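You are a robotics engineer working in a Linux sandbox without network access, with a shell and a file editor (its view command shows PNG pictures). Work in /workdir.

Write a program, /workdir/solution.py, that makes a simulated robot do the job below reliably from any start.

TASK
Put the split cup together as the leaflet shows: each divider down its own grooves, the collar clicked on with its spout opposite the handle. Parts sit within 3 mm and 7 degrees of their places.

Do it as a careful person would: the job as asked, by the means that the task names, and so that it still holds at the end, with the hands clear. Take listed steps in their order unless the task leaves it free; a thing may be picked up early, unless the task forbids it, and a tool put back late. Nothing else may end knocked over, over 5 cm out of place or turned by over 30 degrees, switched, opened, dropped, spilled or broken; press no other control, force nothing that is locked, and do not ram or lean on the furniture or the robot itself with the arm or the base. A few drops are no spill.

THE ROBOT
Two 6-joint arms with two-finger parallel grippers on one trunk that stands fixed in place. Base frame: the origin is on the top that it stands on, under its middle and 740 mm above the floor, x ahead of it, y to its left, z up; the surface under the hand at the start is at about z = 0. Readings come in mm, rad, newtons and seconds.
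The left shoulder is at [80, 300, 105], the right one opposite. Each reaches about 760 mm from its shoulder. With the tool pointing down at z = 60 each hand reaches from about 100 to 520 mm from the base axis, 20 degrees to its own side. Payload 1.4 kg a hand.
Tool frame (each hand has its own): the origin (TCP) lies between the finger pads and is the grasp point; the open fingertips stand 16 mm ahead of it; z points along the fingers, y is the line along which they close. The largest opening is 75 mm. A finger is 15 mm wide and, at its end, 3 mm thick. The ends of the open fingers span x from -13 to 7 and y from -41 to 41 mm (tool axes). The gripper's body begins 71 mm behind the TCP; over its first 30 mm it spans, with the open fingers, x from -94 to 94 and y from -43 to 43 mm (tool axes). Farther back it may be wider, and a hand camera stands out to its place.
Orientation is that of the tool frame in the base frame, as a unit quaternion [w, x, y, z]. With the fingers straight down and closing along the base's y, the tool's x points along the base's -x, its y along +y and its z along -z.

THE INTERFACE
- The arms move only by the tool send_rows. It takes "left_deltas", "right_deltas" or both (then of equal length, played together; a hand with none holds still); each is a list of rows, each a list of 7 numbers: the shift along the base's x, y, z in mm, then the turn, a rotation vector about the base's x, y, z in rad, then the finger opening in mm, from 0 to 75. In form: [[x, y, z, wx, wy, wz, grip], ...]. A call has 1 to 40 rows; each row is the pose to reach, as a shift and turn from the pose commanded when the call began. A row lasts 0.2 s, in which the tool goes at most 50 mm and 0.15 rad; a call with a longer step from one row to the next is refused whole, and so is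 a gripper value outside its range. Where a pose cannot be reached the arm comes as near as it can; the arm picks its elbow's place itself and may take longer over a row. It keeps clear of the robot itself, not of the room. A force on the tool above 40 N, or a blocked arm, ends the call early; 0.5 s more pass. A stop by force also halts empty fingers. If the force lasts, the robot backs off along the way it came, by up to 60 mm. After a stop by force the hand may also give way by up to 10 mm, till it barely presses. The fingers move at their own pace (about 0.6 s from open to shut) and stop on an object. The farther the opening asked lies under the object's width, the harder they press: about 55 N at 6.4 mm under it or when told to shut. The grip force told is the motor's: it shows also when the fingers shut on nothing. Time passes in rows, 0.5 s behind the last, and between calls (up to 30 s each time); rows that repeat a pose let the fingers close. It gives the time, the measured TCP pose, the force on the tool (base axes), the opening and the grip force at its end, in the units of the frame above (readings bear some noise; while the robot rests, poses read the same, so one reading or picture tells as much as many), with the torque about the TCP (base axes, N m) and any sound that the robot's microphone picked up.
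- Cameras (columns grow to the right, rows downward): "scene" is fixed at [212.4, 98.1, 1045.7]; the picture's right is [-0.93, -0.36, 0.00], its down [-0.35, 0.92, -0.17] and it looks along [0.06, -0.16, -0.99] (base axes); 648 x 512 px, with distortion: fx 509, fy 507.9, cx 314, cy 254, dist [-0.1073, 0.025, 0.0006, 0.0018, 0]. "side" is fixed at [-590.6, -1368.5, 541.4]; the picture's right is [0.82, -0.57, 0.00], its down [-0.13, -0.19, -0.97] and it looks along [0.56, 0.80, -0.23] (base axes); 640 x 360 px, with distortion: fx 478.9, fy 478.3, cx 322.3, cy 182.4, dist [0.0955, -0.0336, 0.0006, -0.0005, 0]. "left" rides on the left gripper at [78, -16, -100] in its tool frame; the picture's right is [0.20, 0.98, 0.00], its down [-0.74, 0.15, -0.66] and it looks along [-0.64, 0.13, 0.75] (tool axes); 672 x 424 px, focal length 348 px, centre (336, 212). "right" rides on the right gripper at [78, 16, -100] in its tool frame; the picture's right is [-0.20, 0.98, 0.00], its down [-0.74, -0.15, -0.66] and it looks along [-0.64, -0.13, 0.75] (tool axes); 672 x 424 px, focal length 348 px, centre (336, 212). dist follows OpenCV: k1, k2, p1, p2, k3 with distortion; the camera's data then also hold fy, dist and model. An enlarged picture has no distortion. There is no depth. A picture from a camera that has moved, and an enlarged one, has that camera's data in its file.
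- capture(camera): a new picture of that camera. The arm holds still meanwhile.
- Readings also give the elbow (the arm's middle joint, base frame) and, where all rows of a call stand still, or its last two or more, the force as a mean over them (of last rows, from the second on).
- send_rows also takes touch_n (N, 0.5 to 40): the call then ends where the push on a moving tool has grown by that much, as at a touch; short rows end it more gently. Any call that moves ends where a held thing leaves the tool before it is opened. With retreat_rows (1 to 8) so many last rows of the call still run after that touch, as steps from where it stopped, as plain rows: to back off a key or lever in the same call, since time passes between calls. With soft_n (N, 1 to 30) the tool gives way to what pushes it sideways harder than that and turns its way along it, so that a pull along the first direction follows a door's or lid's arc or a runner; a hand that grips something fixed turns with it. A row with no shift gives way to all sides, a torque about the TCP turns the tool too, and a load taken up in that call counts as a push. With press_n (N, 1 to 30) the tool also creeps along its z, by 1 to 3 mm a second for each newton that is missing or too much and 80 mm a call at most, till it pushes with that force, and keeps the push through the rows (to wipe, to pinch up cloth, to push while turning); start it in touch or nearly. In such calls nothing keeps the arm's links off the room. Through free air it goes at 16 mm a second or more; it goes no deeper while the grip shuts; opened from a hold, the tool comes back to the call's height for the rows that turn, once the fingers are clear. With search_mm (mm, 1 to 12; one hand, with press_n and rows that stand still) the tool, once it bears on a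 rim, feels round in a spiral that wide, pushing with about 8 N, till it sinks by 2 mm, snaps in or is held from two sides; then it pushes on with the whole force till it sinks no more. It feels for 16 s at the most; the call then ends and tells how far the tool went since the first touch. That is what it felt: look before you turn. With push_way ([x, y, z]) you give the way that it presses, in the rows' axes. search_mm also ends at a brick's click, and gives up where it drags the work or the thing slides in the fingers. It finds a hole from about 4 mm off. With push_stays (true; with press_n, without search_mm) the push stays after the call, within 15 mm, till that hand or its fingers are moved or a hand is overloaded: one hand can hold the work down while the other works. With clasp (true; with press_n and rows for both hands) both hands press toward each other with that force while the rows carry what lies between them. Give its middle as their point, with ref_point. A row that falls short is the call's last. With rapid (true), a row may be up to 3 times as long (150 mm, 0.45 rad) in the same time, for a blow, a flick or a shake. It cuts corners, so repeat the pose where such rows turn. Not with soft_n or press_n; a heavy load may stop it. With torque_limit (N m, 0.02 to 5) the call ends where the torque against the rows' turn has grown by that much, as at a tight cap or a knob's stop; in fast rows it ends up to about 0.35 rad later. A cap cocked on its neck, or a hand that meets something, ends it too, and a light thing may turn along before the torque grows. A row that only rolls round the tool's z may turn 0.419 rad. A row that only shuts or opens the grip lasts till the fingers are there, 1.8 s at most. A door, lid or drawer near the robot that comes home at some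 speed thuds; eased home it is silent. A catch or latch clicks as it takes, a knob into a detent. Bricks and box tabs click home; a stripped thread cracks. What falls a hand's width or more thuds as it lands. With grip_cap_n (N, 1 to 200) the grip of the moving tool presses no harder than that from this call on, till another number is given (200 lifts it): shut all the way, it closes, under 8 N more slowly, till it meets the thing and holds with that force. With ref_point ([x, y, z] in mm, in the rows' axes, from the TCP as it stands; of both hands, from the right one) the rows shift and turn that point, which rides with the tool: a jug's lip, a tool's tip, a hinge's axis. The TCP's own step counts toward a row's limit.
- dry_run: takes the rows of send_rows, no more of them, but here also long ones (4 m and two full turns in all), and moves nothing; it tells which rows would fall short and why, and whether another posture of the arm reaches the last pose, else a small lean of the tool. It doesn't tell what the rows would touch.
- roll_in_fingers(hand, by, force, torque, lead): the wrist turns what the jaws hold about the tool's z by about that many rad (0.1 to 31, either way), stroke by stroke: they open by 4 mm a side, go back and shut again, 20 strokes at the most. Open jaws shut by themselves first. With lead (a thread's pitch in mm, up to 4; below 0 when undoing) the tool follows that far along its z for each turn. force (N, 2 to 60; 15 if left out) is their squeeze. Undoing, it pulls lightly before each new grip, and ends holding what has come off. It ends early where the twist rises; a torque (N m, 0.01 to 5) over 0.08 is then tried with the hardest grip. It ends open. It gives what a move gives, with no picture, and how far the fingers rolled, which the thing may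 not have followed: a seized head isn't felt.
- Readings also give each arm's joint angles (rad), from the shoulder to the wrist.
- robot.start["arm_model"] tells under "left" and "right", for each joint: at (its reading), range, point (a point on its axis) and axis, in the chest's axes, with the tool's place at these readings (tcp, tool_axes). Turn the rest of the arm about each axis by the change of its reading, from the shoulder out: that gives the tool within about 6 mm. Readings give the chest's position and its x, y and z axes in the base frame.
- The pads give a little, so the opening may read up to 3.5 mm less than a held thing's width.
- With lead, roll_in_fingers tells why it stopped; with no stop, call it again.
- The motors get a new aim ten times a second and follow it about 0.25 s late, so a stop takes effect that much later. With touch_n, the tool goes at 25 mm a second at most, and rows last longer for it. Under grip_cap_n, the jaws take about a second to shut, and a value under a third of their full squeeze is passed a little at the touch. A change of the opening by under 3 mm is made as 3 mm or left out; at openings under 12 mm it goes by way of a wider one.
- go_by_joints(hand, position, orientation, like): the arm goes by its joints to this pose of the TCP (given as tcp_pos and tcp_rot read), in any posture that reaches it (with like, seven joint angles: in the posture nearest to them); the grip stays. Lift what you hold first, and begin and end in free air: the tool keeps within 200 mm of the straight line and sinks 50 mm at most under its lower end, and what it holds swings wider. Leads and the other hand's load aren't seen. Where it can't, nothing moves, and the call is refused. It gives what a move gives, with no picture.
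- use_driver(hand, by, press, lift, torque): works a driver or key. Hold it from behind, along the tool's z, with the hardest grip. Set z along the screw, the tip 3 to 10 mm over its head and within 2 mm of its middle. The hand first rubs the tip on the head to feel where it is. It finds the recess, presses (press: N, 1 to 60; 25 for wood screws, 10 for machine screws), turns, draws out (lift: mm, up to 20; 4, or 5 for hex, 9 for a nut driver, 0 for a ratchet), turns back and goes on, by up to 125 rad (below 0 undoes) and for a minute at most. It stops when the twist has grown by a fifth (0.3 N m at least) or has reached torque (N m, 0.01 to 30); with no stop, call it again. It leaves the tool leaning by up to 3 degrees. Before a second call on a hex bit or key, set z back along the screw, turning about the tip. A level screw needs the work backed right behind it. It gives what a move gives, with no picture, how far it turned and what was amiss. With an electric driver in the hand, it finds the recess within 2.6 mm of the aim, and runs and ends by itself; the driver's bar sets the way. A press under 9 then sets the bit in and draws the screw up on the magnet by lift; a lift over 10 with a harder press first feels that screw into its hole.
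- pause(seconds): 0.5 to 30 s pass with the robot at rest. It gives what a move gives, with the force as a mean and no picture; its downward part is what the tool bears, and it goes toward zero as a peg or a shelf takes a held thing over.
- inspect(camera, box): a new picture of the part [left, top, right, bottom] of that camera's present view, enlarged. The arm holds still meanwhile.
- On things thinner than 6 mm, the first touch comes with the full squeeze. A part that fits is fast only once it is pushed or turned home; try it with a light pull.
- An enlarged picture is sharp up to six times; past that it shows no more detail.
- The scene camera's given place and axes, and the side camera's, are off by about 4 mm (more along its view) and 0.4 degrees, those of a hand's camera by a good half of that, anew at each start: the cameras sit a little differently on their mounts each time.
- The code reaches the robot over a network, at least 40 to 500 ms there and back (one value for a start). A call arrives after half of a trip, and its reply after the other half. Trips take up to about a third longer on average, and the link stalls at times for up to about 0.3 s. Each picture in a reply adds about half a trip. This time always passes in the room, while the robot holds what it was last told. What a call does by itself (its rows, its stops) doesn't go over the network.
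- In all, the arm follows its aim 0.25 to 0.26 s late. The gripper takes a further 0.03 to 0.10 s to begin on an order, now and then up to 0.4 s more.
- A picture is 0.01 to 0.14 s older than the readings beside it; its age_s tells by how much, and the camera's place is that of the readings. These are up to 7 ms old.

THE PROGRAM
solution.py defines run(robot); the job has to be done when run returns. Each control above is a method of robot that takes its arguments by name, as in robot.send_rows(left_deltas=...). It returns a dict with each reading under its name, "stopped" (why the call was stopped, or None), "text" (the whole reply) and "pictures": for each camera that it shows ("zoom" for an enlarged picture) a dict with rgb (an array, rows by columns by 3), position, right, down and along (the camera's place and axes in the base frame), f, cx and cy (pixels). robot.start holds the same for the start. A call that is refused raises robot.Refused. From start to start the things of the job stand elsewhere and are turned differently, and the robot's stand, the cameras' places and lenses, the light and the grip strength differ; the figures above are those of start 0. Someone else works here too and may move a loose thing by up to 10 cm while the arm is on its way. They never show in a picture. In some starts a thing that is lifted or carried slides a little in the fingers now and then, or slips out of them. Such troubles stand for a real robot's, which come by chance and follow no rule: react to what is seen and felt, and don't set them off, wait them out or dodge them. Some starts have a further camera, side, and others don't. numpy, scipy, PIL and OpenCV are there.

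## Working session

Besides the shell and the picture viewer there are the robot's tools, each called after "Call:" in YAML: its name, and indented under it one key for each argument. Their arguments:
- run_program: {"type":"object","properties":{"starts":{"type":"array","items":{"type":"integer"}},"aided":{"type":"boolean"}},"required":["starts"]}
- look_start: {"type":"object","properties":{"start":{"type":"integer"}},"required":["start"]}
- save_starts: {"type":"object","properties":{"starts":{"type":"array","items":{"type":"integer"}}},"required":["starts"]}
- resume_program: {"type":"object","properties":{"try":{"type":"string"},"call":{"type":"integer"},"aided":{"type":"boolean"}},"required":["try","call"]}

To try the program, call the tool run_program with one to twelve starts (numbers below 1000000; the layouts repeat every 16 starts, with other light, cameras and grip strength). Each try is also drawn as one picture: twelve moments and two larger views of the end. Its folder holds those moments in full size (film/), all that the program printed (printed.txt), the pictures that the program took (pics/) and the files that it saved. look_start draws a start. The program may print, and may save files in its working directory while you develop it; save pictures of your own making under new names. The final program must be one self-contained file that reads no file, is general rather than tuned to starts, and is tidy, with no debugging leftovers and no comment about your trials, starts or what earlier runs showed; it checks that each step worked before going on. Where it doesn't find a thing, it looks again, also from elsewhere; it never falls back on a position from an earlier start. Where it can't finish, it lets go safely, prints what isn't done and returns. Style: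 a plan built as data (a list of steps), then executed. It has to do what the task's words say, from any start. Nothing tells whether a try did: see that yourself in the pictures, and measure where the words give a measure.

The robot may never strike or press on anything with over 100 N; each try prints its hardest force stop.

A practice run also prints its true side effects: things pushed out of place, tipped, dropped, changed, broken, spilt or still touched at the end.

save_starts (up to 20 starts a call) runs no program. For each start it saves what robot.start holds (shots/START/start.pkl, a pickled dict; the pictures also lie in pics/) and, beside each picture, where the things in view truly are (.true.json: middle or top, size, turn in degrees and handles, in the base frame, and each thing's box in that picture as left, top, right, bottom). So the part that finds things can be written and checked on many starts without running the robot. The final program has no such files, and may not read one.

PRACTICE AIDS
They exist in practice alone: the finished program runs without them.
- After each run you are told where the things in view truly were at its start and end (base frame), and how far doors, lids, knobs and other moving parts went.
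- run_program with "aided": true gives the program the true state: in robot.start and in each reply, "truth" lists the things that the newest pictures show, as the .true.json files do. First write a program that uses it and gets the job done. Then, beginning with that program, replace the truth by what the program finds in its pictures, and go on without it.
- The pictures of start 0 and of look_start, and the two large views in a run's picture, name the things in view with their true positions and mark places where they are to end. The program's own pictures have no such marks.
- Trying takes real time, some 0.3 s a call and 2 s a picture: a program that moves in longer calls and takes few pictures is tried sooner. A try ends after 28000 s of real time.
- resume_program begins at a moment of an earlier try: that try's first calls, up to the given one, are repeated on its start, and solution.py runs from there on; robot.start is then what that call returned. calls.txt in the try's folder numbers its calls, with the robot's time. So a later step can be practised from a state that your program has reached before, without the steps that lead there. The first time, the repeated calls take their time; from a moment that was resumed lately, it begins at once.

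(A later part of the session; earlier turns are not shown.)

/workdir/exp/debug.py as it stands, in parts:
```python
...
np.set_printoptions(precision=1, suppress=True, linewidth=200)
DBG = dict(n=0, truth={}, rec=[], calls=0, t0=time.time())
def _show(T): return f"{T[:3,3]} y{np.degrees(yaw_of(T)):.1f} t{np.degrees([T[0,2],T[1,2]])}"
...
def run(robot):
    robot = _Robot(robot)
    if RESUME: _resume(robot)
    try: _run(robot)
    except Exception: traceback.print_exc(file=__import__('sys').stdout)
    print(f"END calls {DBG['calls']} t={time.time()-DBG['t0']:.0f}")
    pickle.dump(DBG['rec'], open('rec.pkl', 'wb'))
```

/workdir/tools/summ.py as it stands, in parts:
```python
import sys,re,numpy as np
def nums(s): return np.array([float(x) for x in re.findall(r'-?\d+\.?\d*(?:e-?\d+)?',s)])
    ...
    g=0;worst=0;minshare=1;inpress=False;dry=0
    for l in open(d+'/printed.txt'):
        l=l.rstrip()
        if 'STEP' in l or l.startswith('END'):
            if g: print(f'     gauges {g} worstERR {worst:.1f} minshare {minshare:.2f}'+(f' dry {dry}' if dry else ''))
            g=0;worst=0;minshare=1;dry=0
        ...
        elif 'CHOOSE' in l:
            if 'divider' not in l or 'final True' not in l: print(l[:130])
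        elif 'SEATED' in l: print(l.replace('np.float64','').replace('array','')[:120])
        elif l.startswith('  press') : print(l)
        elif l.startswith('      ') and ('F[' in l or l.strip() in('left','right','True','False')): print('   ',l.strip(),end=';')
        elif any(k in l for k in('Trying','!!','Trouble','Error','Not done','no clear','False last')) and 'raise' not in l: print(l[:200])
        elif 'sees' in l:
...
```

Call:
run_program:
  starts: [37,38,39,40,41,43,49,51]
  aided: true

```text
start 37: the program ran to its end; ended at 69 s after 47 calls; force stops 0; side effects: sc divider2 is still touched; picture: runs/021_start37/film.png
truly, at the start (base frame, mm): purple divider middle [399.0, 180.0, 62.0], turned -90.0 degrees; teal divider middle [357.0, 180.0, 62.0], turned -90.0 degrees; teal divider middle [441.0, 180.0, 62.0], turned -90.0 degrees; pink divider middle [273.0, 180.0, 62.0], turned -90.0 degrees; pink divider middle [315.0, 180.0, 62.0], turned -90.0 degrees; black handle middle [278.0, -160.0, 32.0], turned 37.0 degrees; flow comb middle [278.0, -350.0, 24.0], turned 0.0 degrees; spout collar middle [388.0, -265.0, 14.0], turned 88.0 degrees; split cup middle [338.0, -52.0, 48.0], turned -90.0 degrees; cup leaflet middle [611.0, -27.0, 133.0], turned -91.0 degrees
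truly, at the end (base frame, mm): purple divider middle [337.0, -61.0, 59.0], turned -90.0 degrees; teal divider middle [357.0, 180.0, 62.0], turned -90.0 degrees; teal divider middle [441.0, 180.0, 62.0], turned -90.0 degrees; pink divider middle [273.0, 180.0, 62.0], turned -90.0 degrees; pink divider middle [315.0, 180.0, 62.0], turned -90.0 degrees; black handle middle [278.0, -160.0, 32.0], turned 37.0 degrees; flow comb middle [278.0, -350.0, 24.0], turned 0.0 degrees; spout collar middle [388.0, -265.0, 14.0], turned 88.0 degrees; cup leaflet middle [611.0, -27.0, 133.0], turned -91.0 degrees; split cup middle [338.0, -53.0, 48.0], turned -90.0 degrees
s rack share 0.75 hand off [0.4 0.4 0.1] [-0.   0.   0.1]
Trying again: the right arm cannot reach there.
  #47 travel left -> [195.2 434.1 216.8] off [-0.8  0.1 -1.8] 
  #47 travel right -> [433.  172.5 110.8] off [-326.8 -642.5  109.3] no clear way
  #47 travel left -> [195.2 434.1 216.8] off [-0.8  0.1 -1.8] 
  #47 travel right -> [433.  172.5 110.8] off [-326.8 -642.5  109.3] no clear way
Traceback (most recent call last):
  File "solution.py", line 1549, in carry_out
    return step.action(self, step)
           ~~~~~~~~~~~^^^^^^^^^^^^
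  File "solution.py", line 1696, in action
    _snap(worker, k); print(f"#{DBG['calls']} ===== STEP {k} {step.action.__name__} {step.part}"); step.action(worker, st)
                                                                                                   ~~~~~~~~~~~^^^^^^^^^^^^
  File "solution.py", line 1503, in fit_part
    self.take(arm, part, grasp)
    ~~~~~~~~~^^^^^^^^^^^^^^^^^^
  File "solution.py", line 1375, in take
    arm.glide(moved(arm.frame, (0, 0, lift)), 6)
    ~~~~~~~~~^^^^^^^^^^^^^^^^^^^^^^^^^^^^^^^^^^^
  File "solution.py", line 722, in glide
    return self.follow_free(self.line(goal, step), gain=0.3)
                            ~~~~~~~~~^^^^^^^^^^^^
  File "solution.py", line 718, in line
    raise Trouble(f'the {self.side} arm cannot reach there')
<run_path>.Trouble: the right arm cannot reach there

During handling of the above exception, another exception occurred:

Traceback (most recent call last):
  File "solution.py", line 1714, in run
    try: _run(robot)
         ~~~~^^^^^^^
  File "solution.py", line 1582, in run
    worker.carry_out(step)
    ~~~~~~~~~~~~~~~~^^^^^^
  File "solution.py", line 1554, in carry_out
    self.regroup()
    ~~~~~~~~~~~~^^
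  File "solution.py", line 1542, in regroup
    self.bench.survey([name for name in LOOSE if self.bench.things[name].carrier is None])
    ~~~~~~~~~~~~~~~~~^^^^^^^^^^^^^^^^^^^^^^^^^^^^^^^^^^^^^^^^^^^^^^^^^^^^^^^^^^^^^^^^^^^^^
  File "solution.py", line 1090, in survey
    self.park(arm, bearing)
    ~~~~~~~~~^^^^^^^^^^^^^^
  File "solution.py", line 1075, in park
    self.move(arm, arm.posture(parked(arm, PARKING[arm.side] if bearing is None else bearing)))
    ~~~~~~~~~^^^^^^^^^^^^^^^^^^^^^^^^^^^^^^^^^^^^^^^^^^^^^^^^^^^^^^^^^^^^^^^^^^^^^^^^^^^^^^^^^^
  File "solution.py", line 1072, in move
    raise Trouble(f'there is no clear way for the {arm.side} arm')
<run_path>.Trouble: there is no clear way for the right arm
END calls 47 t=135

start 38: the program ran to its end; ended at 593 s after 323 calls; force stops 0; side effects: none; picture: runs/021_start38/film.png
truly, at the start (base frame, mm): purple divider middle [225.0, 56.0, 62.0], turned -45.0 degrees; teal divider middle [196.0, 26.0, 62.0], turned -45.0 degrees; teal divider middle [255.0, 85.0, 62.0], turned -45.0 degrees; pink divider middle [136.0, -34.0, 62.0], turned -45.0 degrees; pink divider middle [166.0, -4.0, 62.0], turned -45.0 degrees; black handle middle [525.0, -185.0, 32.0], turned 60.0 degrees; flow comb middle [515.0, -404.0, 24.0], turned 45.0 degrees; spout collar middle [223.0, -429.0, 14.0], turned 131.0 degrees; split cup middle [347.0, -152.0, 48.0], turned -45.0 degrees; cup leaflet middle [558.0, 60.0, 133.0], turned -46.0 degrees
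truly, at the end (base frame, mm): purple divider middle [348.0, -160.0, 59.0], turned -44.0 degrees; teal divider middle [359.0, -147.0, 59.0], turned -44.0 degrees; teal divider middle [336.0, -172.0, 59.0], turned -44.0 degrees; pink divider middle [371.0, -134.0, 59.0], turned -44.0 degrees; pink divider middle [324.0, -183.0, 59.0], turned -44.0 degrees; black handle middle [288.0, -103.0, 51.0], turned -44.0 degrees; flow comb middle [394.0, -203.0, 115.0], turned 137.0 degrees; spout collar middle [356.0, -167.0, 99.0], turned -43.0 degrees; split cup middle [343.0, -154.0, 48.0], turned -44.0 degrees
 0.5]
  SEATED collar (array([0.2, 0.3, 0.4]), np.float64(0.6329821373801908)) ERR [ 0.8 -0.1 -0.4] yaw -1.0 tilts 0,0
#271 ===== STEP 7 click_on collar
  #273 travel left -> [195.  434.7 218.5] off [-0.8 -0.4 -3.5] 
  #275 travel right -> [ 352.2 -145.3  162.2] off [0.9 0.3 0.1] 
  #276 right sees collar share 0.77 hand off [-2.6  1.1  0.6] [ 0.8 -0.4 -0.4]
   #282 !! heard: snap
  press
      right
      True
      [-0.4  0.5 -1.7] F[-1.5 -0.9 10.3]
      [-0.4  0.4 -3.4] F[ 0.6 -0.1 19. ]
      [-0.9 -0.1 -6. ] F[-1.  -0.1 22.7]
      [-0.8  0.8 -1.2] F[-5.2 -3.3 -2.8]
#284 ===== STEP 8 fit_part comb
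#284 t=831 CHOOSE comb: right lee 11 w 5 pitch 12 bearing -90 final True to [ 390.7 -195.4   99. ] y136.3 t[-0. -0.]
  #286 travel right -> [ 505.  -391.5   90.4] off [-0.8  0.1 -2.6] 
  #287 right sees holder share 0.87 hand off [1.2 5.  1.6] [ 0.3 -0.2  1.2]
  #289 right sees holder share 0.89 hand off [ 0.2  0.3 -0.1] [-0.1 -0.  -0.1]
  #295 travel left -> [280.3 -48.8 205. ] off [-0.4  0.3 -1.9] 
  #296 left sees collar share 0.73 hand off [-4.1 -0.4 -1.4] [-0.3 -0.5  0.4]
  #298 travel right -> [ 391.7 -196.2  169.4] off [-1.5 -1.   0.7] 
  #298 travel left -> [276.2 -49.2 203.6] off [-0.4  0.3 -1.9] 
  #300 right sees collar share 0.80 hand off [ 0.5 -2.4 -2.4] [ 0.2 -0.1 -1. ]
  held comb x2 share 0.75 tool-in-part [-0.5  0.6 28.8] pitch 12.9 w 4.0 F [4.4 1.1 3.3] REL [65.1 -1.2 53.2] y179.4 t[-0.7  1. ] ERR [-1.  -0.5  0.2] yaw 0.4 tilts 1,0
    #303 at 19: aside 0.9 above -0.1 [-0.9  0.7]
  #305 right sees collar share 0.79 hand off [-0.6  1.7 -0. ] [-0.   0.   0.4]
  held comb x2 share 0.63 tool-in-part [-0.6  0.5 28.2] pitch 13.2 w 4.0 F [3.9 2.  1.4] REL [61.1 -0.2 33.5] y-179.3 t[0. 1.] ERR [-1.1 -0.2  0.4] yaw 0.7 tilts 1,0
    #307 at 19: aside 0.7 above 0.5 [0.9 0.2]
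  #310 right sees collar share 0.79 hand off [-0.4  0.   0.8] [-0.3  0.1  0.1]
  held comb x2 share 0.57 tool-in-part [-0.3  0.9 28.8] pitch 14.4 w 4.0 F [4.4 1.9 2. ] REL [62.7 -0.7 20.2] y179.7 t[-1.9  1.2] ERR [-0.6 -0.2  0.1] yaw 0.7 tilts 1,0
    #312 at 7: aside 0.8 above -0.8 [-0.7  0.7]
    #313 at 0: aside 0.7 above 0.9 [-0.7  0.5]
  #317 right sees collar share 0.81 hand off [ 0.8 -0.1  0.5] [-0.   0.2 -0.1]
  SEATED comb (array([ 0.1, -0.5, -1. ]), np.float64(0.5565956857922647)) ERR [-1.4  1.2 -0.1] yaw 0.0 tilts 4,0
  #321 travel left -> [195.2 432.7 216.4] off [-0.9  1.5 -1.4] 
  #323 travel right -> [ 109.2 -482.5  215.1] off [-0.1 -1.2 -0.1] 
END calls 323 t=915

start 39: the program ran to its end; ended at 438 s after 244 calls; force stops 0; side effects: none; picture: runs/021_start39/film.png
truly, at the start (base frame, mm): purple divider middle [399.0, 180.0, 62.0], turned -90.0 degrees; teal divider middle [357.0, 180.0, 62.0], turned -90.0 degrees; teal divider middle [441.0, 180.0, 62.0], turned -90.0 degrees; pink divider middle [273.0, 180.0, 62.0], turned -90.0 degrees; pink divider middle [315.0, 180.0, 62.0], turned -90.0 degrees; black handle middle [303.0, -215.0, 32.0], turned -45.0 degrees; flow comb middle [278.0, -350.0, 24.0], turned 0.0 degrees; spout collar middle [506.0, -368.0, 14.0], turned -71.0 degrees; split cup middle [338.0, -52.0, 48.0], turned -90.0 degrees; cup leaflet middle [611.0, 30.0, 133.0], turned -83.0 degrees
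truly, at the end (base frame, mm): purple divider middle [339.0, -59.0, 59.0], turned -92.0 degrees; teal divider middle [355.0, -60.0, 59.0], turned -92.0 degrees; teal divider middle [322.0, -58.0, 59.0], turned -92.0 degrees; pink divider middle [372.0, -61.0, 59.0], turned -92.0 degrees; pink divider middle [304.0, -58.0, 59.0], turned -92.0 degrees; black handle middle [341.0, 24.0, 51.0], turned -92.0 degrees; flow comb middle [278.0, -350.0, 24.0], turned 0.0 degrees; spout collar middle [146.0, -150.0, 14.0], turned -49.0 degrees; split cup middle [339.0, -51.0, 48.0], turned -92.0 degrees
6] off [-0.2  1.6  0.4] 
  #235 travel left -> [ 157.9 -164.3   68.4] off [ 0.5  0.  -1.1] 
  #236 left sees collar share 0.76 hand off [0. 0. 0.] [0. 0. 0.]
Trying again: the collar is not where it was.
  #238 travel left -> [194.6 434.8 215.6] off [-0.1 -0.3 -0.6] 
  #238 travel right -> [ 109.5 -485.   214.6] off [-0.2  1.6  0.4] 
#239 find leaflet True last share 0.88 [615.5  28.9   0. ] y-83.7 t[0. 0.]
#240 find collar True last share 0.75 [ 138.6 -141.6    0. ] y-48.8 t[-0.  0.]
#241 find cup True last share 0.86 [339.3 -59.5  -0. ] y-92.5 t[-0. -0.]
#241 ===== STEP 6 fit_part collar
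#241 t=663 CHOOSE collar: left lee 11 w 46 pitch 36 bearing 0 final True to [339.3 -59.5  86.2] y-92.5 t[-0. -0.]
  #241 travel right -> [ 109.5 -485.   214.6] off [-0.2  1.6  0.4] 
  #243 travel left -> [ 158.9 -163.4   67.1] off [-0.4 -0.9  0.2] 
  #244 left sees collar share 0.76 hand off [0. 0. 0.] [0. 0. 0.]
Traceback (most recent call last):
  File "solution.py", line 1714, in run
    try: _run(robot)
         ~~~~^^^^^^^
  File "solution.py", line 1582, in run
    worker.carry_out(step)
    ~~~~~~~~~~~~~~~~^^^^^^
  File "solution.py", line 1549, in carry_out
    return step.action(self, step)
           ~~~~~~~~~~~^^^^^^^^^^^^
  File "solution.py", line 1696, in action
    _snap(worker, k); print(f"#{DBG['calls']} ===== STEP {k} {step.action.__name__} {step.part}"); step.action(worker, st)
                                                                                                   ~~~~~~~~~~~^^^^^^^^^^^^
  File "solution.py", line 1503, in fit_part
    self.take(arm, part, grasp)
    ~~~~~~~~~^^^^^^^^^^^^^^^^^^
  File "solution.py", line 1360, in take
    self.approach(arm, part, grasp)
    ~~~~~~~~~~~~~^^^^^^^^^^^^^^^^^^
  File "solution.py", line 1348, in approach
    self.bench.look_at(arm, part if part.name in LOOSE else part.ground)
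    ~~~~~~~~~~~~~~~~~~^^^^^^^^^^^^^^^^^^^^^^^^^^^^^^^^^^^^^^^^^^^^^^^^^^
  File "solution.py", line 1127, in look_at
    self.take_bearings(arm, thing, self.picture(arm, apply(thing.frame, self.whole(thing).points), margin))
    ~~~~~~~~~~~~~~~~~~^^^^^^^^^^^^^^^^^^^^^^^^^^^^^^^^^^^^^^^^^^^^^^^^^^^^^^^^^^^^^^^^^^^^^^^^^^^^^^^^^^^^^
  File "solution.py", line 1638, in _take_bearings
    try: _tb(self, arm, thing, view)
         ~~~^^^^^^^^^^^^^^^^^^^^^^^^
  File "solution.py", line 1123, in take_bearings
    raise Lost(f'the {thing.name} is not where it was')
<run_path>.Lost: the collar is not where it was
END calls 244 t=674

start 40: the program ran to its end; ended at 124 s after 73 calls; force stops 0; side effects: none; picture: runs/021_start40/film.png
truly, at the start (base frame, mm): purple divider middle [399.0, 180.0, 62.0], turned -90.0 degrees; teal divider middle [357.0, 180.0, 62.0], turned -90.0 degrees; teal divider middle [441.0, 180.0, 62.0], turned -90.0 degrees; pink divider middle [273.0, 180.0, 62.0], turned -90.0 degrees; pink divider middle [315.0, 180.0, 62.0], turned -90.0 degrees; black handle middle [199.0, -410.0, 32.0], turned 164.0 degrees; flow comb middle [278.0, -350.0, 24.0], turned 0.0 degrees; spout collar middle [468.0, -314.0, 14.0], turned 49.0 degrees; split cup middle [338.0, -52.0, 48.0], turned -90.0 degrees; cup leaflet middle [617.0, 16.0, 133.0], turned -86.0 degrees
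truly, at the end (base frame, mm): purple divider middle [335.0, -60.0, 59.0], turned -91.0 degrees; teal divider middle [352.0, -60.0, 59.0], turned -90.0 degrees; teal divider middle [463.0, -30.0, 2.0], turned -91.0 degrees; pink divider middle [273.0, 180.0, 62.0], turned -90.0 degrees; pink divider middle [315.0, 180.0, 62.0], turned -90.0 degrees; black handle middle [199.0, -410.0, 32.0], turned 164.0 degrees; flow comb middle [278.0, -350.0, 24.0], turned 0.0 degrees; spout collar middle [468.0, -314.0, 14.0], turned 49.0 degrees; split cup middle [335.0, -53.0, 48.0], turned -90.0 degrees; cup leaflet middle [617.0, 16.0, 133.0], turned -86.0 degrees
11 w 3 pitch 45 bearing 0 final True to [321.8 -58.3   5.1] y-89.8 t[ 0. -0.]
  #65 travel left -> [439.1 222.5 150.3] off [ 0.2 -0.9 -2.7] 
  #66 left sees rack share 0.84 hand off [ 0.5 -0.1  0. ] [-0.1  0.3  0.2]
  #70 travel right -> [ 218.7 -143.5  186.9] off [-0. -0. -0.] 
   #73 !! heard: thud / stopped in row 22 (left hand): the held thing left the tool; the commanded pose is now the measured one
  #73 travel left -> [381.4  -0.1 403.8] off [ -61.4  -54.1 -181.9] the fingers are empty
Trying again: the fingers are empty.
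Traceback (most recent call last):
  File "solution.py", line 1549, in carry_out
    return step.action(self, step)
           ~~~~~~~~~~~^^^^^^^^^^^^
  File "solution.py", line 1696, in action
    _snap(worker, k); print(f"#{DBG['calls']} ===== STEP {k} {step.action.__name__} {step.part}"); step.action(worker, st)
                                                                                                   ~~~~~~~~~~~^^^^^^^^^^^^
  File "solution.py", line 1505, in fit_part
    self.bring(arm, part, base, seat)
    ~~~~~~~~~~^^^^^^^^^^^^^^^^^^^^^^^
  File "solution.py", line 1448, in bring
    self.bench.move(arm, arrival, () if self.watcher else postures)
    ~~~~~~~~~~~~~~~^^^^^^^^^^^^^^^^^^^^^^^^^^^^^^^^^^^^^^^^^^^^^^^^
  File "solution.py", line 1069, in move
    if crowded or not self.room.travel(arm, end):
                      ~~~~~~~~~~~~~~~~^^^^^^^^^^
  File "solution.py", line 1616, in g
    try: r = f(self, *a, **k)
             ~^^^^^^^^^^^^^^^
  File "solution.py", line 860, in travel
    arm.follow_free(path)
    ~~~~~~~~~~~~~~~^^^^^^
  File "solution.py", line 704, in follow_free
    reply = self.follow(path)
  File "solution.py", line 700, in follow
    return self.send(self.tools(np.array(aims)), **limits)
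           ~~~~~~~~~^^^^^^^^^^^^^^^^^^^^^^^^^^^^^^^^^^^^^^
  File "solution.py", line 690, in send
    raise Dropped('the fingers are empty')
<run_path>.Dropped: the fingers are empty

During handling of the above exception, another exception occurred:

Traceback (most recent call last):
  File "solution.py", line 1714, in run
    try: _run(robot)
         ~~~~^^^^^^^
  File "solution.py", line 1582, in run
    worker.carry_out(step)
    ~~~~~~~~~~~~~~~~^^^^^^
  File "solution.py", line 1554, in carry_out
    self.regroup()
    ~~~~~~~~~~~~^^
  File "solution.py", line 1541, in regroup
    raise Trouble(f'the {part.name} has fallen')
<run_path>.Trouble: the second teal divider has fallen
END calls 73 t=200

start 41: the program ran to its end; ended at 484 s after 297 calls; force stops 0; side effects: none; picture: runs/021_start41/film.png
truly, at the start (base frame, mm): purple divider middle [399.0, 180.0, 62.0], turned -90.0 degrees; teal divider middle [357.0, 180.0, 62.0], turned -90.0 degrees; teal divider middle [441.0, 180.0, 62.0], turned -90.0 degrees; pink divider middle [273.0, 180.0, 62.0], turned -90.0 degrees; pink divider middle [315.0, 180.0, 62.0], turned -90.0 degrees; black handle middle [204.0, -393.0, 32.0], turned -63.0 degrees; flow comb middle [278.0, -350.0, 24.0], turned 0.0 degrees; spout collar middle [419.0, -225.0, 14.0], turned 81.0 degrees; split cup middle [338.0, -52.0, 48.0], turned -90.0 degrees; cup leaflet middle [635.0, 31.0, 133.0], turned -90.0 degrees
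truly, at the end (base frame, mm): purple divider middle [337.0, -61.0, 59.0], turned -89.0 degrees; teal divider middle [354.0, -60.0, 59.0], turned -89.0 degrees; teal divider middle [320.0, -60.0, 59.0], turned -89.0 degrees; pink divider middle [371.0, -61.0, 59.0], turned -89.0 degrees; pink divider middle [303.0, -60.0, 59.0], turned -89.0 degrees; black handle middle [337.0, 22.0, 51.0], turned -89.0 degrees; flow comb middle [339.0, -122.0, 115.0], turned -88.0 degrees; spout collar middle [338.0, -71.0, 99.0], turned -89.0 degrees
RR [-1.9 -1.3  1.1] yaw -0.4 tilts 0,0
    #243 at 1.5: aside 0.7 above 0.9 [ 0.4 -0.8]
  SEATED collar (array([-0.1, -0.1,  0.9]), np.float64(0.7710914276622697)) ERR [-1.1 -1.  -0.3] yaw 0.0 tilts 0,0
#247 ===== STEP 7 click_on collar
  #249 travel left -> [193.3 433.3 218.3] off [ 1.2  1.2 -3.4] 
  #251 travel right -> [350.2 -56.9 161.2] off [-0.2 -1.8  0.8] 
  #252 right sees collar share 0.81 hand off [ 2.7 -1.7 -0.6] [ 1.  -0.4 -0.2]
   #258 !! heard: snap
  press
      right
      True
      [-0.3 -0.5 -1.9] F[-0.5  0.  10.6]
      [-0.2 -1.2 -3.9] F[-2.2 -0.6 18.5]
      [-0.5 -1.3 -5.2] F[-3.5 -1.6 22.4]
      [ 0.  -0.6 -1.4] F[-2.1 -1.9  0.4]
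#260 ===== STEP 8 fit_part comb
#260 t=674 CHOOSE comb: right lee 11 w 5 pitch 12 bearing 90 final True to [ 340.8 -125.9   98.8] y-90.2 t[-0.  0.]
  #262 travel right -> [ 282.6 -365.3   89.7] off [-1.8  0.9 -2. ] 
  #263 right sees holder share 0.87 hand off [0.9 0.3 2.1] [-0.9 -0.3  1.1]
  #269 travel left -> [283.6  20.2 228.1] off [ 2.3 -2.7  1. ] 
  #270 left sees collar share 0.76 hand off [4.6 1.6 0.7] [-0.2  0.2 -1. ]
  #272 travel right -> [ 337.6 -126.4  170.7] off [ 2.2  0.2 -0.6] 
  #272 travel left -> [288.2  21.8 228.8] off [ 2.3 -2.7  1. ] 
  #274 right sees collar share 0.80 hand off [-1.4 -0.6 -2.8] [ 1.  -0.  -0.9]
  held comb x2 share 0.85 tool-in-part [-0.2  0.3 29.1] pitch 12.6 w 4.2 F [-2.5 -2.7 -1.9] REL [62.8 -5.  54.1] y-1.2 t[1.2 0.5] ERR [-0.   0.4  0. ] yaw -0.2 tilts 1,0
    #277 at 19: aside 0.5 above 0.6 [0.7 0.2]
  #279 right sees collar share 0.78 hand off [-0.5  1.8 -0.4] [-0.2  0.   0.3]
  held comb x2 share 0.76 tool-in-part [-0.3  0.3 29.3] pitch 12.4 w 4.2 F [4.7 4.4 4. ] REL [61.7 -0.4 32.9] y0.1 t[-0.7  0.1] ERR [-0.5 -0.  -0.1] yaw -0.9 tilts 1,0
    #281 at 19: aside 0.4 above -0.1 [-0.3 -0.4]
  #284 right sees collar share 0.78 hand off [ 0.2 -0.1  0.7] [-0.   0.4  0. ]
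  held comb x2 share 0.63 tool-in-part [-0.1  0.6 29.1] pitch 10.8 w 4.2 F [2.5 3.4 2.2] REL [63.1  1.3 22.2] y-0.6 t[-1.4 -1.4] ERR [-0.2 -0.2  0.1] yaw -1.6 tilts 0,0
    #286 at 7: aside 1.5 above 1.2 [1.1 1.3]
    #287 at 0: aside 0.7 above 0.8 [0.8 0.5]
  #291 right sees collar share 0.85 hand off [ 0.4 -0.6  0.3] [-0.1 -0.1 -0.3]
  SEATED comb (array([-0.2,  0.4,  0.2]), np.float64(0.6156959503583704)) ERR [-1.   0.5 -0. ] yaw -1.0 tilts 0,0
  #295 travel left -> [196.2 437.9 218.5] off [-1.8 -3.5 -3.6] 
  #297 travel right -> [ 109.8 -482.7  215.8] off [-0.5 -0.7 -0.8] 
END calls 297 t=746

start 43: the program ran to its end; ended at 617 s after 401 calls; force stops 0; side effects: none; picture: runs/021_start43/film.png
truly, at the start (base frame, mm): purple divider middle [225.0, 56.0, 62.0], turned -45.0 degrees; teal divider middle [196.0, 26.0, 62.0], turned -45.0 degrees; teal divider middle [255.0, 85.0, 62.0], turned -45.0 degrees; pink divider middle [136.0, -34.0, 62.0], turned -45.0 degrees; pink divider middle [166.0, -4.0, 62.0], turned -45.0 degrees; black handle middle [225.0, -162.0, 32.0], turned 108.0 degrees; flow comb middle [515.0, -404.0, 24.0], turned 45.0 degrees; spout collar middle [552.0, -282.0, 14.0], turned -71.0 degrees; split cup middle [347.0, -152.0, 48.0], turned -45.0 degrees; cup leaflet middle [501.0, 60.0, 133.0], turned -46.0 degrees
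truly, at the end (base frame, mm): purple divider middle [351.0, -163.0, 59.0], turned -42.0 degrees; teal divider middle [362.0, -150.0, 59.0], turned -42.0 degrees; teal divider middle [338.0, -174.0, 59.0], turned -42.0 degrees; pink divider middle [372.0, -135.0, 59.0], turned -42.0 degrees; pink divider middle [328.0, -187.0, 59.0], turned -41.0 degrees; black handle middle [289.0, -107.0, 51.0], turned -42.0 degrees; flow comb middle [396.0, -203.0, 115.0], turned 139.0 degrees; spout collar middle [359.0, -169.0, 99.0], turned -42.0 degrees; split cup middle [345.0, -157.0, 48.0], turned -42.0 degrees
EL [63.7 -0.5 33. ] y-2.9 t[-1.1  0.6] ERR [ 0.9 -1.5 -0. ] yaw -3.9 tilts 1,0
    #360 at 19: aside 1.5 above 0.0 [ 1.7 -0.5]
    #361 at 19: aside 0.3 above -0.3 [ 0.5 -0. ]
  #363 right sees collar share 0.78 hand off [0.7 0.1 0.3] [ 0.1 -0.1  0.1]
  held comb x2 share 0.60 tool-in-part [ 2.8  2.  26.8] pitch 13.8 w 4.1 F [1.6 0.7 0.8] REL [62.5  0.2 32.9] y0.5 t[0. 0.] ERR [ 0.6 -0.4 -0.2] yaw -3.5 tilts 2,0
    #365 at 19: aside 0.4 above -0.1 [0.5 0.2]
  #368 right sees collar share 0.78 hand off [-0.2 -0.2  0.7] [-0.3  0.1 -0. ]
  held comb x2 share 0.55 tool-in-part [ 1.8  2.  24.2] pitch 14.0 w 4.1 F [4.2 1.  1.5] REL [64.  -0.7 26.2] y-2.3 t[0.8 0.4] ERR [ 1.3 -1.2  3.2] yaw -5.3 tilts 2,0
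    #370 at 7: aside 1.6 above 5.2 [ 2.  -0.7]
    #370 at 40: aside 1.6 above -27.8 [ 2.  -0.7]
  #373 right sees collar share 0.81 hand off [-0.1  0.1 -0.1] [ 0.2 -0.1 -0. ]
  held comb x2 share 0.71 tool-in-part [ 3.5  1.2 26.6] pitch 12.9 w 4.1 F [-6.2 -0.4 -4.5] REL [62.5 -0.4 52.5] y1.7 t[ 0.4 -1. ] ERR [ 0.1 -0.1 -0.5] yaw -1.3 tilts 2,0
    #376 at 19: aside 0.2 above 1.9 [ 0.1 -0.2]
  #378 right sees collar share 0.79 hand off [ 0.1  0.  -0.4] [-0.1  0.  -0. ]
  held comb x2 share 0.60 tool-in-part [ 2.8  1.7 27.1] pitch 13.7 w 4.1 F [0.7 1.  0.9] REL [63.3 -0.8 34. ] y-1.8 t[-1.1  0.8] ERR [ 0.5 -0.3 -1. ] yaw -2.8 tilts 1,0
    #380 at 19: aside 1.3 above 1.0 [ 1.3 -0.8]
    #381 at 19: aside 0.4 above 0.8 [0.2 0.4]
  #383 right sees collar share 0.78 hand off [ 0.2  0.3 -0.1] [ 0. -0. -0.]
  held comb x2 share 0.60 tool-in-part [ 3.1  2.  26.8] pitch 14.0 w 4.1 F [3.2 1.3 2.6] REL [61.9  0.3 34. ] y0.1 t[0.1 0.2] ERR [ 0.4 -0.9 -1.1] yaw -2.9 tilts 3,0
    #385 at 19: aside 0.3 above 1.0 [-0.1  0.3]
  #388 right sees collar share 0.78 hand off [-0.  -0.5  0.6] [-0.2  0.1  0. ]
  held comb x2 share 0.57 tool-in-part [ 1.6  2.2 25.8] pitch 14.5 w 4.1 F [4.2 1.5 2.4] REL [64.3 -0.9 23.3] y-4.4 t[1.4 0.5] ERR [ 0.9 -2.3  1.3] yaw -6.4 tilts 2,0
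    #390 at 7: aside 2.2 above 2.3 [ 2.3 -0.9]
    #391 at 0: aside 1.7 above 2.0 [1.5 1.4]
  #394 left sees collar share 0.85 thing moved [-0.8 -1.7 -0. ] [ 0.  -0.   3.5]
  #395 right sees collar share 0.84 hand off [-0.7  0.4  0.2] [-0.1  0.  -0.2]
  SEATED comb (array([ 1.3,  1.6, -0.3]), np.float64(0.4725676854670443)) ERR [ 0.7  0.4 -0. ] yaw -1.0 tilts 0,0
  #399 travel left -> [194.3 435.7 214.3] off [ 0.1 -1.3  0.7] 
  #401 travel right -> [ 108.3 -481.4  216.1] off [ 1.  -2.1 -1.2] 
END calls 401 t=961

start 49: the program ran to its end; ended at 879 s after 433 calls; force stops 0; side effects: sc collar is still touched; picture: runs/021_start49/film.png
truly, at the start (base frame, mm): purple divider middle [225.0, 56.0, 62.0], turned -45.0 degrees; teal divider middle [196.0, 26.0, 62.0], turned -45.0 degrees; teal divider middle [255.0, 85.0, 62.0], turned -45.0 degrees; pink divider middle [136.0, -34.0, 62.0], turned -45.0 degrees; pink divider middle [166.0, -4.0, 62.0], turned -45.0 degrees; black handle middle [266.0, -409.0, 32.0], turned -154.0 degrees; flow comb middle [515.0, -404.0, 24.0], turned 45.0 degrees; spout collar middle [662.0, -343.0, 14.0], turned 96.0 degrees; cup leaflet middle [536.0, 67.0, 133.0], turned -46.0 degrees; split cup middle [347.0, -152.0, 48.0], turned -45.0 degrees
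truly, at the end (base frame, mm): purple divider middle [351.0, -160.0, 59.0], turned -47.0 degrees; teal divider middle [339.0, -172.0, 59.0], turned -47.0 degrees; teal divider middle [363.0, -149.0, 59.0], turned -47.0 degrees; pink divider middle [326.0, -183.0, 59.0], turned -47.0 degrees; pink divider middle [375.0, -136.0, 59.0], turned -47.0 degrees; black handle middle [294.0, -100.0, 51.0], turned -47.0 degrees; flow comb middle [515.0, -404.0, 24.0], turned 45.0 degrees; spout collar middle [361.0, -165.0, 136.0], turned -46.0 degrees; split cup middle [346.0, -154.0, 48.0], turned -47.0 degrees; cup leaflet middle [536.0, 67.0, 133.0], turned -46.0 degrees
 -4.7  -7.5 124.9] y3.6 t[-3.   1.3] ERR [ 1.6 -4.2 -3.1] yaw -1.4 tilts 4,0
    #417 at 15: aside 0.6 above 0.7 [ 0.3 -0.8]
  held collar x1 share 0.47 tool-in-part [68.9  2.2 28.2] pitch 10.0 w 45.2 F [5.1 2.1 1.5] REL [  0.5  -0.7 101.8] y0.1 t[0.3 0.4] ERR [ 2.  -5.6 -2.8] yaw -0.9 tilts 2,0
    #419 at 40: aside 0.6 above -24.4 [ 0.5 -0.7]
Trying again: the collar cannot be made out in the hand.
  #422 travel left -> [194.7 434.2 215.2] off [-0.4  0.  -0.3] 
  #424 travel right -> [ 108.3 -481.6  215.3] off [ 0.9 -2.  -0.3] 
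#425 find leaflet True last share 0.84 [536.8  74.5   0. ] y-46.2 t[0. 0.]
#426 find cup True last share 0.87 [ 349.1 -153.5    0. ] y-46.5 t[-0. -0.]
#426 ===== STEP 6 fit_part collar
#426 t=1312 CHOOSE collar: right lee 10 w 46 pitch 10 bearing -3 final True to [ 349.1 -153.5   86.2] y-46.5 t[-0. -0.]
  #428 travel left -> [352.6 -25.7 166.5] off [ 1.7  0.7 -1.5] 
  #429 left sees cup share 0.62 hand off [ 1.9  8.8 -2.4] [ 0.5 -1.3 -1.3]
  #431 travel right -> [ 400.9 -203.2  153.2] off [-2.7  1.2  1.2] 
  #431 travel left -> [354.5 -16.9 164.1] off [ 1.7  0.7 -1.5] 
  #432 left sees cup share 0.59 thing moved [0.2 0.1 0. ] [-0.  -0.   0.1]
  held collar x1 share 0.49 tool-in-part [68.9  2.2 28.2] pitch 10.0 w 45.2 F [-1.3 -0.1  0.9] REL [  3.    1.4 124.5] y-0.4 t[-0.5 -0.1] ERR [ 1.  -3.9  2. ] yaw -1.4 tilts 5,0
Traceback (most recent call last):
  File "solution.py", line 1714, in run
    try: _run(robot)
         ~~~~^^^^^^^
  File "solution.py", line 1582, in run
    worker.carry_out(step)
    ~~~~~~~~~~~~~~~~^^^^^^
  File "solution.py", line 1549, in carry_out
    return step.action(self, step)
           ~~~~~~~~~~~^^^^^^^^^^^^
  File "solution.py", line 1696, in action
    _snap(worker, k); print(f"#{DBG['calls']} ===== STEP {k} {step.action.__name__} {step.part}"); step.action(worker, st)
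                                                                                                   ~~~~~~~~~~~^^^^^^^^^^^^
  File "solution.py", line 1505, in fit_part
    self.bring(arm, part, base, seat)
    ~~~~~~~~~~^^^^^^^^^^^^^^^^^^^^^^^
  File "solution.py", line 1451, in bring
    self.gauge(arm, part, base)
    ~~~~~~~~~~^^^^^^^^^^^^^^^^^
  File "solution.py", line 1616, in g
    try: r = f(self, *a, **k)
             ~^^^^^^^^^^^^^^^
  File "solution.py", line 1416, in gauge
    raise Trouble(f'the {part.name} cannot be made out in the hand')
<run_path>.Trouble: the collar cannot be made out in the hand
END calls 433 t=1349

start 51: the program ran to its end; ended at 452 s after 282 calls; force stops 1, the hardest at 40 N; side effects: none; picture: runs/021_start51/film.png
truly, at the start (base frame, mm): purple divider middle [399.0, 180.0, 62.0], turned -90.0 degrees; teal divider middle [357.0, 180.0, 62.0], turned -90.0 degrees; teal divider middle [441.0, 180.0, 62.0], turned -90.0 degrees; pink divider middle [273.0, 180.0, 62.0], turned -90.0 degrees; pink divider middle [315.0, 180.0, 62.0], turned -90.0 degrees; black handle middle [469.0, -151.0, 32.0], turned 88.0 degrees; flow comb middle [278.0, -350.0, 24.0], turned 0.0 degrees; spout collar middle [405.0, -330.0, 14.0], turned 118.0 degrees; split cup middle [338.0, -52.0, 48.0], turned -90.0 degrees; cup leaflet middle [645.0, -54.0, 133.0], turned -88.0 degrees
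truly, at the end (base frame, mm): purple divider middle [338.0, -59.0, 59.0], turned -89.0 degrees; teal divider middle [355.0, -59.0, 59.0], turned -89.0 degrees; teal divider middle [321.0, -60.0, 59.0], turned -89.0 degrees; pink divider middle [372.0, -60.0, 59.0], turned -89.0 degrees; pink divider middle [304.0, -60.0, 59.0], turned -89.0 degrees; black handle middle [337.0, 22.0, 51.0], turned -89.0 degrees; flow comb middle [337.0, -122.0, 115.0], turned 90.0 degrees; spout collar middle [338.0, -71.0, 99.0], turned -90.0 degrees
6  0.7 -6.1] F[ 1.  -0.5 19.1]
      [-1.4 -0.6 -1.1] F[-1.  -2.3 -3.5]
#238 ===== STEP 8 fit_part comb
#238 t=621 CHOOSE comb: right lee 11 w 5 pitch 12 bearing 90 final True to [ 328.2 -123.5   98.5] y-90.1 t[-0.  0.]
  #240 travel right -> [ 266.7 -335.8   88.9] off [-0.6 -1.6 -1.2] 
  #241 right sees holder share 0.87 hand off [-1.1  4.5  5.3] [1.4 0.2 0.3]
  #243 right sees holder share 0.88 hand off [-0.1 -0.3 -0.4] [-0.1 -0.   0.1]
   #246 !! stopped in row 1 (right hand): the force on the tool passed its limit at 40 N (the readings are from after the stop); the commanded pose is now the measured one
  #249 travel left -> [264.2  31.4 179.6] off [-3.7  0.6  3.6] 
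  #250 left sees collar share 0.80 hand off [-0.7 -5.2  1.8] [-0.5 -0.5 -0.2]
  #252 travel right -> [ 326.6 -122.3  169.3] off [0.8 0.4 2.7] 
  #252 travel left -> [263.5  26.1 181.5] off [-3.7  0.6  3.6] 
  #254 right sees collar share 0.80 hand off [ 0.9 -3.  -3.7] [-0.2  0.2 -0.5]
  held comb x2 share 0.85 tool-in-part [-0.1  0.1 31.3] pitch 12.4 w 4.0 F [-3.  -2.8 -3.2] REL [64.3 -0.7 49.8] y-0.7 t[-0.5  0.4] ERR [ 0.3 -0.7 -0.2] yaw 0.3 tilts 1,0
    #257 at 19: aside 0.5 above -0.5 [ 0.4 -0.5]
  #259 right sees collar share 0.79 hand off [-0.8  1.7 -0.3] [-0.1  0.1  0.3]
  held comb x2 share 0.77 tool-in-part [-0.5  0.1 31.3] pitch 11.7 w 4.0 F [2.  3.3 1.7] REL [61.2 -1.  32.2] y-0.2 t[-0.6 -0.1] ERR [-0.1 -0.5  0.1] yaw -0.2 tilts 1,0
    #261 at 19: aside 1.1 above -0.8 [-0.8 -1. ]
    #262 at 19: aside 0.5 above 0.7 [0.8 0. ]
  #264 right sees collar share 0.79 hand off [ 0.1  0.1 -0. ] [ 0.  -0.1  0. ]
  held comb x2 share 0.78 tool-in-part [-0.7 -0.  31.6] pitch 12.2 w 4.0 F [2.4 3.3 2.2] REL [62.7  0.1 33.4] y0.2 t[0.4 0.6] ERR [ 0.2 -0.3 -0.7] yaw 0.2 tilts 1,0
    #266 at 19: aside 0.5 above 0.4 [0.7 0.1]
  #269 right sees collar share 0.78 hand off [ 1.1 -1.2  0.4] [ 0.   0.1 -0.3]
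  held comb x2 share 0.68 tool-in-part [-0.8  0.2 31.8] pitch 12.2 w 4.0 F [3.6 1.2 2.6] REL [62.6  0.3 21.4] y-0.3 t[0.2 0.1] ERR [ 0.3 -0.2 -0.6] yaw -0.3 tilts 0,0
    #271 at 7: aside 0.5 above 0.4 [0.6 0.3]
    #272 at 0: aside 0.4 above 0.6 [-0.3 -0.3]
  #276 right sees collar share 0.85 hand off [-0.9 -0.1 -0.1] [ 0.1  0.  -0.2]
  SEATED comb (array([ 0.1, -0.2, -0.2]), np.float64(0.7195175646501586)) ERR [ 0.7  0.5 -0. ] yaw 0.0 tilts 0,0
  #280 travel left -> [196.  432.4 214.2] off [-2.   2.2  0.8] 
  #282 travel right -> [ 108.2 -481.3  217.2] off [ 1.1 -2.2 -2.4] 
END calls 282 t=707
```

```bash
cd /workdir
python3 - <<'E'
s=open('exp/debug.py').read()
s=s.replace("DBG = dict(","import builtins\n_log = open('log.txt', 'w')\ndef print(*a, file=None, **k): builtins.print(*a, file=_log, flush=True, **k)\nDBG = dict(",1)
s=s.replace("traceback.print_exc(file=__import__('sys').stdout)","traceback.print_exc(file=_log); builtins.print(traceback.format_exc()[-150:])")
open('exp/debug.py','w').write(s)
s=open('tools/summ.py').read()
s=s.replace("open(d+'/printed.txt')","open(d+'/log.txt' if os.path.exists(d+'/log.txt') else d+'/printed.txt')").replace("import sys,","import os,sys,")
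s=s.replace("            if g: print(f'     gauges","            if g>6 or worst>3 or minshare<0.6: print(f'     gauges")
s=s.replace("elif 'SEATED' in l: print(","elif 'SEATED' in l:\n            v=nums(l.split('ERR')[0])[-5:]\n            if 'array' not in l or np.abs(v[:3]).max()>1.5 or v[-1]<.6: print(")
s=s.replace("        elif l.startswith('  press') : print(l)\n","").replace("        elif l.startswith('      ') and ('F[' in l or l.strip() in('left','right','True','False')): print('   ',l.strip(),end=';')\n","        elif l.strip()=='False': print('  press failed')\n")
s=s.replace("if 'divider' not in l or 'final True' not in l: print(l[:130])","if 'final True' not in l or 'divider' in l and 'left lee 11' not in l: print(l[:130])")
s=s.replace("and 'raise' not in l:","and 'raise' not in l and 'heard: snap' not in l:").replace("print(l[:200])","print(l[:130])")
open('tools/summ.py','w').write(s)
E
rm -f /workdir/log.txt; python3 tools/summ.py runs/021_start{37,38,39,41,43,51} | cut -c1-130; python3 tools/summ.py runs/021_start49 | cut -c1-130 | head -24
```

```text
===== runs/021_start37
  #12 left sees rack share 0.50 hand off [-11.1   4.3   0.4] [1.6 0.1 4.3]
#36 t=93 CHOOSE first teal divider: right lee 11 w 3 pitch 52 bearing 0 final True to [349.6 -61.8   5.1] y89.8 t[-0.  0.]
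Trying again: the right arm cannot reach there.
  #47 travel right -> [433.  172.5 110.8] off [-326.8 -642.5  109.3] no clear way
  #47 travel right -> [433.  172.5 110.8] off [-326.8 -642.5  109.3] no clear way
<run_path>.Trouble: the right arm cannot reach there
<run_path>.Trouble: there is no clear way for the right arm
END calls 47 t=135
===== runs/021_start38
     gauges 3 worstERR 3.8 minshare 0.79
#146 t=413 CHOOSE handle: right lee 11 w 18 pitch 15 bearing 0 final False to [317.   -6.5   0. ] y-50.0 t[0. 0.]
     gauges 12 worstERR 3.0 minshare 0.71
#217 t=660 CHOOSE collar: right lee 11 w 13 pitch 0 bearing -150 final False to [ 355.3 -352.2    0. ] y20.0 t[0. 0.]
Trying again: the collar is not where it was.
     gauges 4 worstERR 1.7 minshare 0.50
  SEATED comb (([ 0.1, -0.5, -1. ]), (0.5565956857922647)) ERR [-1.4  1.2 -0.1] yaw 0.0 tilts 4,0
     gauges 3 worstERR 1.1 minshare 0.57
END calls 323 t=915
===== runs/021_start39
#62 t=168 CHOOSE second teal divider: right lee 11 w 3 pitch 52 bearing 180 final True to [323.6 -61.1   4.8] y-90.7 t[-0. -0.]
#185 t=525 CHOOSE collar: right lee 11 w 46 pitch 12 bearing 0 final False to [ 138.2 -143.1    0. ] y-50.0 t[0. 0.]
  #210 travel left -> [345.5  74.7 111.7] off [-202.2 -246.8  -41. ] no clear way
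Trying again: there is no clear way for the left arm.
Trying again: the collar is not where it was.
Trying again: the collar is not where it was.
Trying again: the collar is not where it was.
END calls 244 t=674
===== runs/021_start41
#134 t=346 CHOOSE handle: right lee 11 w 18 pitch 0 bearing 0 final False to [210.1  40.3   0. ] y-30.0 t[0. 0.]
  #176 travel left -> [191.   53.7  82.1] off [148.5 -14.3  89.8] no clear way
#201 t=504 CHOOSE collar: right lee 11 w 46 pitch 0 bearing 180 final False to [179.8 -28.8   0. ] y-70.0 t[0. 0.]
END calls 297 t=746
===== runs/021_start43
  #23 right sees cup share 0.65 hand off [  9.7  -6.3 -10.5] [-1.6  1.4  1.7]
  SEATED first teal divider (([ 2.8, -1.4, -0.4]), (0.698237383732889)) ERR [-0.6  1.5 -0.3] yaw 0.0 tilts 0,0
     gauges 3 worstERR 3.1 minshare 0.66
     gauges 3 worstERR 3.6 minshare 0.79
#148 t=353 CHOOSE handle: right lee 11 w 18 pitch 0 bearing 0 final False to [349.4 -44.7   0. ] y-50.0 t[0. 0.]
  #199 right sees collar share 0.12 hand off [0. 0. 0.] [0. 0. 0.]
Trying again: the collar is not where it was.
#207 t=499 CHOOSE collar: right lee 11 w 13 pitch 38 bearing 30 final False to [ 342.  -402.6    0. ] y-20.0 t[0. 0.]
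  #210 right sees collar share 0.80 hand off [  6.  -11.4  -7.8] [-0.7  4.1  2.1]
Trying again: the collar cannot be made out in the hand.
     gauges 2 worstERR 7.2 minshare 0.46
Trying again: the collar cannot be made out in the hand.
     gauges 1 worstERR 14.4 minshare 0.40
     gauges 4 worstERR 3.7 minshare 0.62
  #292 right sees collar share 0.77 hand off [12.8 -9.2 -6.7] [-1.8  2.1  2. ]
  SEATED comb (([ 1.3,  1.6, -0.3]), (0.4725676854670443)) ERR [ 0.7  0.4 -0. ] yaw -1.0 tilts 0,0
     gauges 15 worstERR 4.0 minshare 0.55
END calls 401 t=961
===== runs/021_start51
  #21 right sees cup share 0.68 hand off [ -9.9 -12.5 -13.3] [-3.9  2.4  2.3]
#143 t=365 CHOOSE handle: right lee 11 w 18 pitch 0 bearing 180 final False to [209.9  40.3   0. ] y-60.0 t[0. 0.]
  #203 left sees cup share 0.67 hand off [17.1 -1.5 -1.2] [-0.5 -0.1 -0.6]
   #246 !! stopped in row 1 (right hand): the force on the tool passed its limit at 40 N (the readings are from after the stop); t
END calls 282 t=707
===== runs/021_start49
  #45 left sees rack share 0.58 hand off [ 6.  -2.6 -1.6] [-0.7  1.2 -1.2]
  SEATED first teal divider (([ 2.1,  5.7, -8.1]), (0.9007817280522605)) ERR [-0.6  0.6 -0.3] yaw 0.0 tilts 0,0
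Trying again: the second teal divider does not go in.
     gauges 16 worstERR 1.1 minshare 0.70
Trying again: the second teal divider does not go in.
     gauges 23 worstERR 7.2 minshare 0.63
     gauges 3 worstERR 3.5 minshare 0.65
     gauges 4 worstERR 3.4 minshare 0.72
#296 t=913 CHOOSE handle: right lee 11 w 18 pitch 0 bearing 180 final False to [317.1  -6.5   0. ] y-50.0 t[0. 0.]
#345 t=1030 CHOOSE collar: right lee 11 w 13 pitch 38 bearing -145 final False to [ 341.9 -402.7    0. ] y40.0 t[0. 0.]
Trying again: the collar is not where it was.
Trying again: the collar cannot be made out in the hand.
     gauges 2 worstERR 6.1 minshare 0.48
Trying again: the collar cannot be made out in the hand.
     gauges 1 worstERR 9.6 minshare 0.48
Trying again: the collar cannot be made out in the hand.
     gauges 2 worstERR 5.6 minshare 0.47
  #432 left sees cup share 0.59 thing moved [0.2 0.1 0. ] [-0.  -0.   0.1]
     gauges 1 worstERR 3.9 minshare 0.49
<run_path>.Trouble: the collar cannot be made out in the hand
END calls 433 t=1349
```

```bash
cd /workdir; sed -n '/STEP 0/,/STEP 1/p' runs/021_start37/printed.txt | cut -c1-200 | head -9; sed -n '/STEP 2/,/Trying/p' runs/021_start49/printed.txt | cut -c1-200 | head -24; ls runs/021_start49/o0[5-9]* runs/021_start49/o4[0-3]* | xargs -n1 basename | tr '\n' ' '
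```

```text
#9 ===== STEP 0 fit_part purple divider
#9 t=23 CHOOSE purple divider: left lee 11 w 3 pitch 45 bearing 180 final True to [332.8 -61.7   5.2] y90.1 t[0. 0.]
  #11 travel left -> [392.1 216.1 147.2] off [-2.1  0.3  0.4] 
  #12 left sees rack share 0.50 hand off [-11.1   4.3   0.4] [1.6 0.1 4.3]
  #14 left sees rack share 0.73 hand off [-2.5 -1.7 -2.1] [ 0.1 -0.2  1.3]
  #20 travel right -> [ 217.8 -133.7  187.1] off [-1.4 -0.6  1.2] 
  #21 right sees cup share 0.61 hand off [-6.8  5.9  4.6] [ 1.4 -3.  -0.4]
  #23 travel left -> [331.9 -55.4 225.1] off [ 1.  -2.5 -2.4] 
  #23 travel right -> [ 211.  -127.8  191.7] off [-1.4 -0.6  1.2] 
#72 ===== STEP 2 fit_part second teal divider
#72 t=185 CHOOSE second teal divider: left lee 11 w 3 pitch 45 bearing 180 final True to [ 338.7 -162.7    5.1] y134.6 t[ 0. -0.]
  #74 travel left -> [166.7  63.3 151.1] off [-0.6  0.4 -3.6] 
  #75 left sees rack share 0.70 hand off [-0.  -2.5 -0.6] [0.4 0.6 0. ]
  #79 travel right -> [ 292.2 -263.2  193.6] off [-0.  0.  0.] 
  #82 travel left -> [ 335.3 -160.   219.1] off [0.3 0.1 1.3] 
  #82 travel right -> [ 292.2 -263.2  193.6] off [-0.  0.  0.] 
  held second tea x1 share 0.71 tool-in-part [ 7.8  3.8 99.6] pitch 44.8 w 2.0 F [-5.6  9.2 -7.3] REL [  2.9 -11.6 119.7] y179.1 t[ 0.3 -1.3] ERR [ 0.4  0.4 -0.8] yaw 1.1 tilts 1,0
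    #85 at 96: aside 0.5 above -2.5 [ 0.8 -0.3]
  held second tea x1 share 0.72 tool-in-part [  7.7   3.4 101. ] pitch 45.1 w 2.0 F [ 0.  -1.5 -0.3] REL [ -1.5 -17.   97.2] y179.7 t[ 0.8 -0.1] ERR [-0.3  0.2 -0.3] yaw -0.3 tilts 1,0
    #87 at 96: aside 0.8 above -4.0 [ 1.5 -0. ]
  held second tea x1 share 0.72 tool-in-part [  8.8   5.5 100.9] pitch 45.1 w 2.0 F [ 3.2 -5.5  4.2] REL [  1.2 -17.1  81.8] y179.3 t[-0.4 -0. ] ERR [-0.1 -1.1  0.3] yaw -0.7 tilts 1,0
    #90 at 72: aside 0.8 above 4.6 [-1.2  0.1]
    #90 at 112: aside 0.8 above -35.4 [-1.2  0.1]
  held second tea x1 share 0.71 tool-in-part [  8.    6.2 100.6] pitch 45.1 w 2.0 F [-2.5  6.5 -4.1] REL [  0.4 -17.8 120.2] y-179.8 t[-1.   0.1] ERR [ 0.5 -0.5 -0.3] yaw 0.2 tilts 1,0
    #94 at 96: aside 0.4 above 0.4 [0.2 0.3]
  held second tea x1 share 0.71 tool-in-part [  7.7   3.7 101.4] pitch 45.2 w 2.0 F [ 2.5 -6.1  3.3] REL [ -0.7 -20.2 100.8] y179.7 t[ 0.3 -0.1] ERR [-0.2 -0.4 -0.7] yaw -0.3 tilts 0,0
    #96 at 96: aside 2.5 above -0.4 [0.7 3.2]
    #97 at 96: aside 0.2 above -0.3 [-0.5 -0.1]
  held second tea x1 share 0.72 tool-in-part [  7.8   3.8 101.3] pitch 45.2 w 2.0 F [ 1.9 -5.9  4.5] REL [  0.4 -17.1 101. ] y180.0 t[-0.1 -0.1] ERR [-0.5 -0.8 -0.5] yaw -0.0 tilts 0,0
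    #99 at 96: aside 0.2 above -0.2 [-0.4  0.1]
  held second tea x1 share 0.70 tool-in-part [  7.7   4.1 101.6] pitch 45.2 w 2.0 F [ 3.5 -8.5  4.1] REL [  0.9 -16.3  80.9] y-179.9 t[-0.4  0.2] ERR [-0.7 -0.1 -0.6] yaw 0.1 tilts 1,0
    #102 at 72: aside 0.7 above 3.7 [-0.9 -0.7]
    #103 at 1: aside 1.8 above 4.8 [1.  2.3]
o054.jpg o057.jpg o058.jpg o060.jpg o061.jpg o063.jpg o064.jpg o066.jpg o067.jpg o071.jpg o072.jpg o075.jpg o080.jpg o083.jpg o084.jpg o086.jpg o087.jpg o089.jpg o090.jpg o092.jpg o093.jpg o095.jpg o096.jpg o098.jpg o099.jpg o402.jpg o403.jpg o412.jpg o415.jpg o416.jpg o418.jpg o419.jpg o429.jpg o432.jpg o433.jpg 
```

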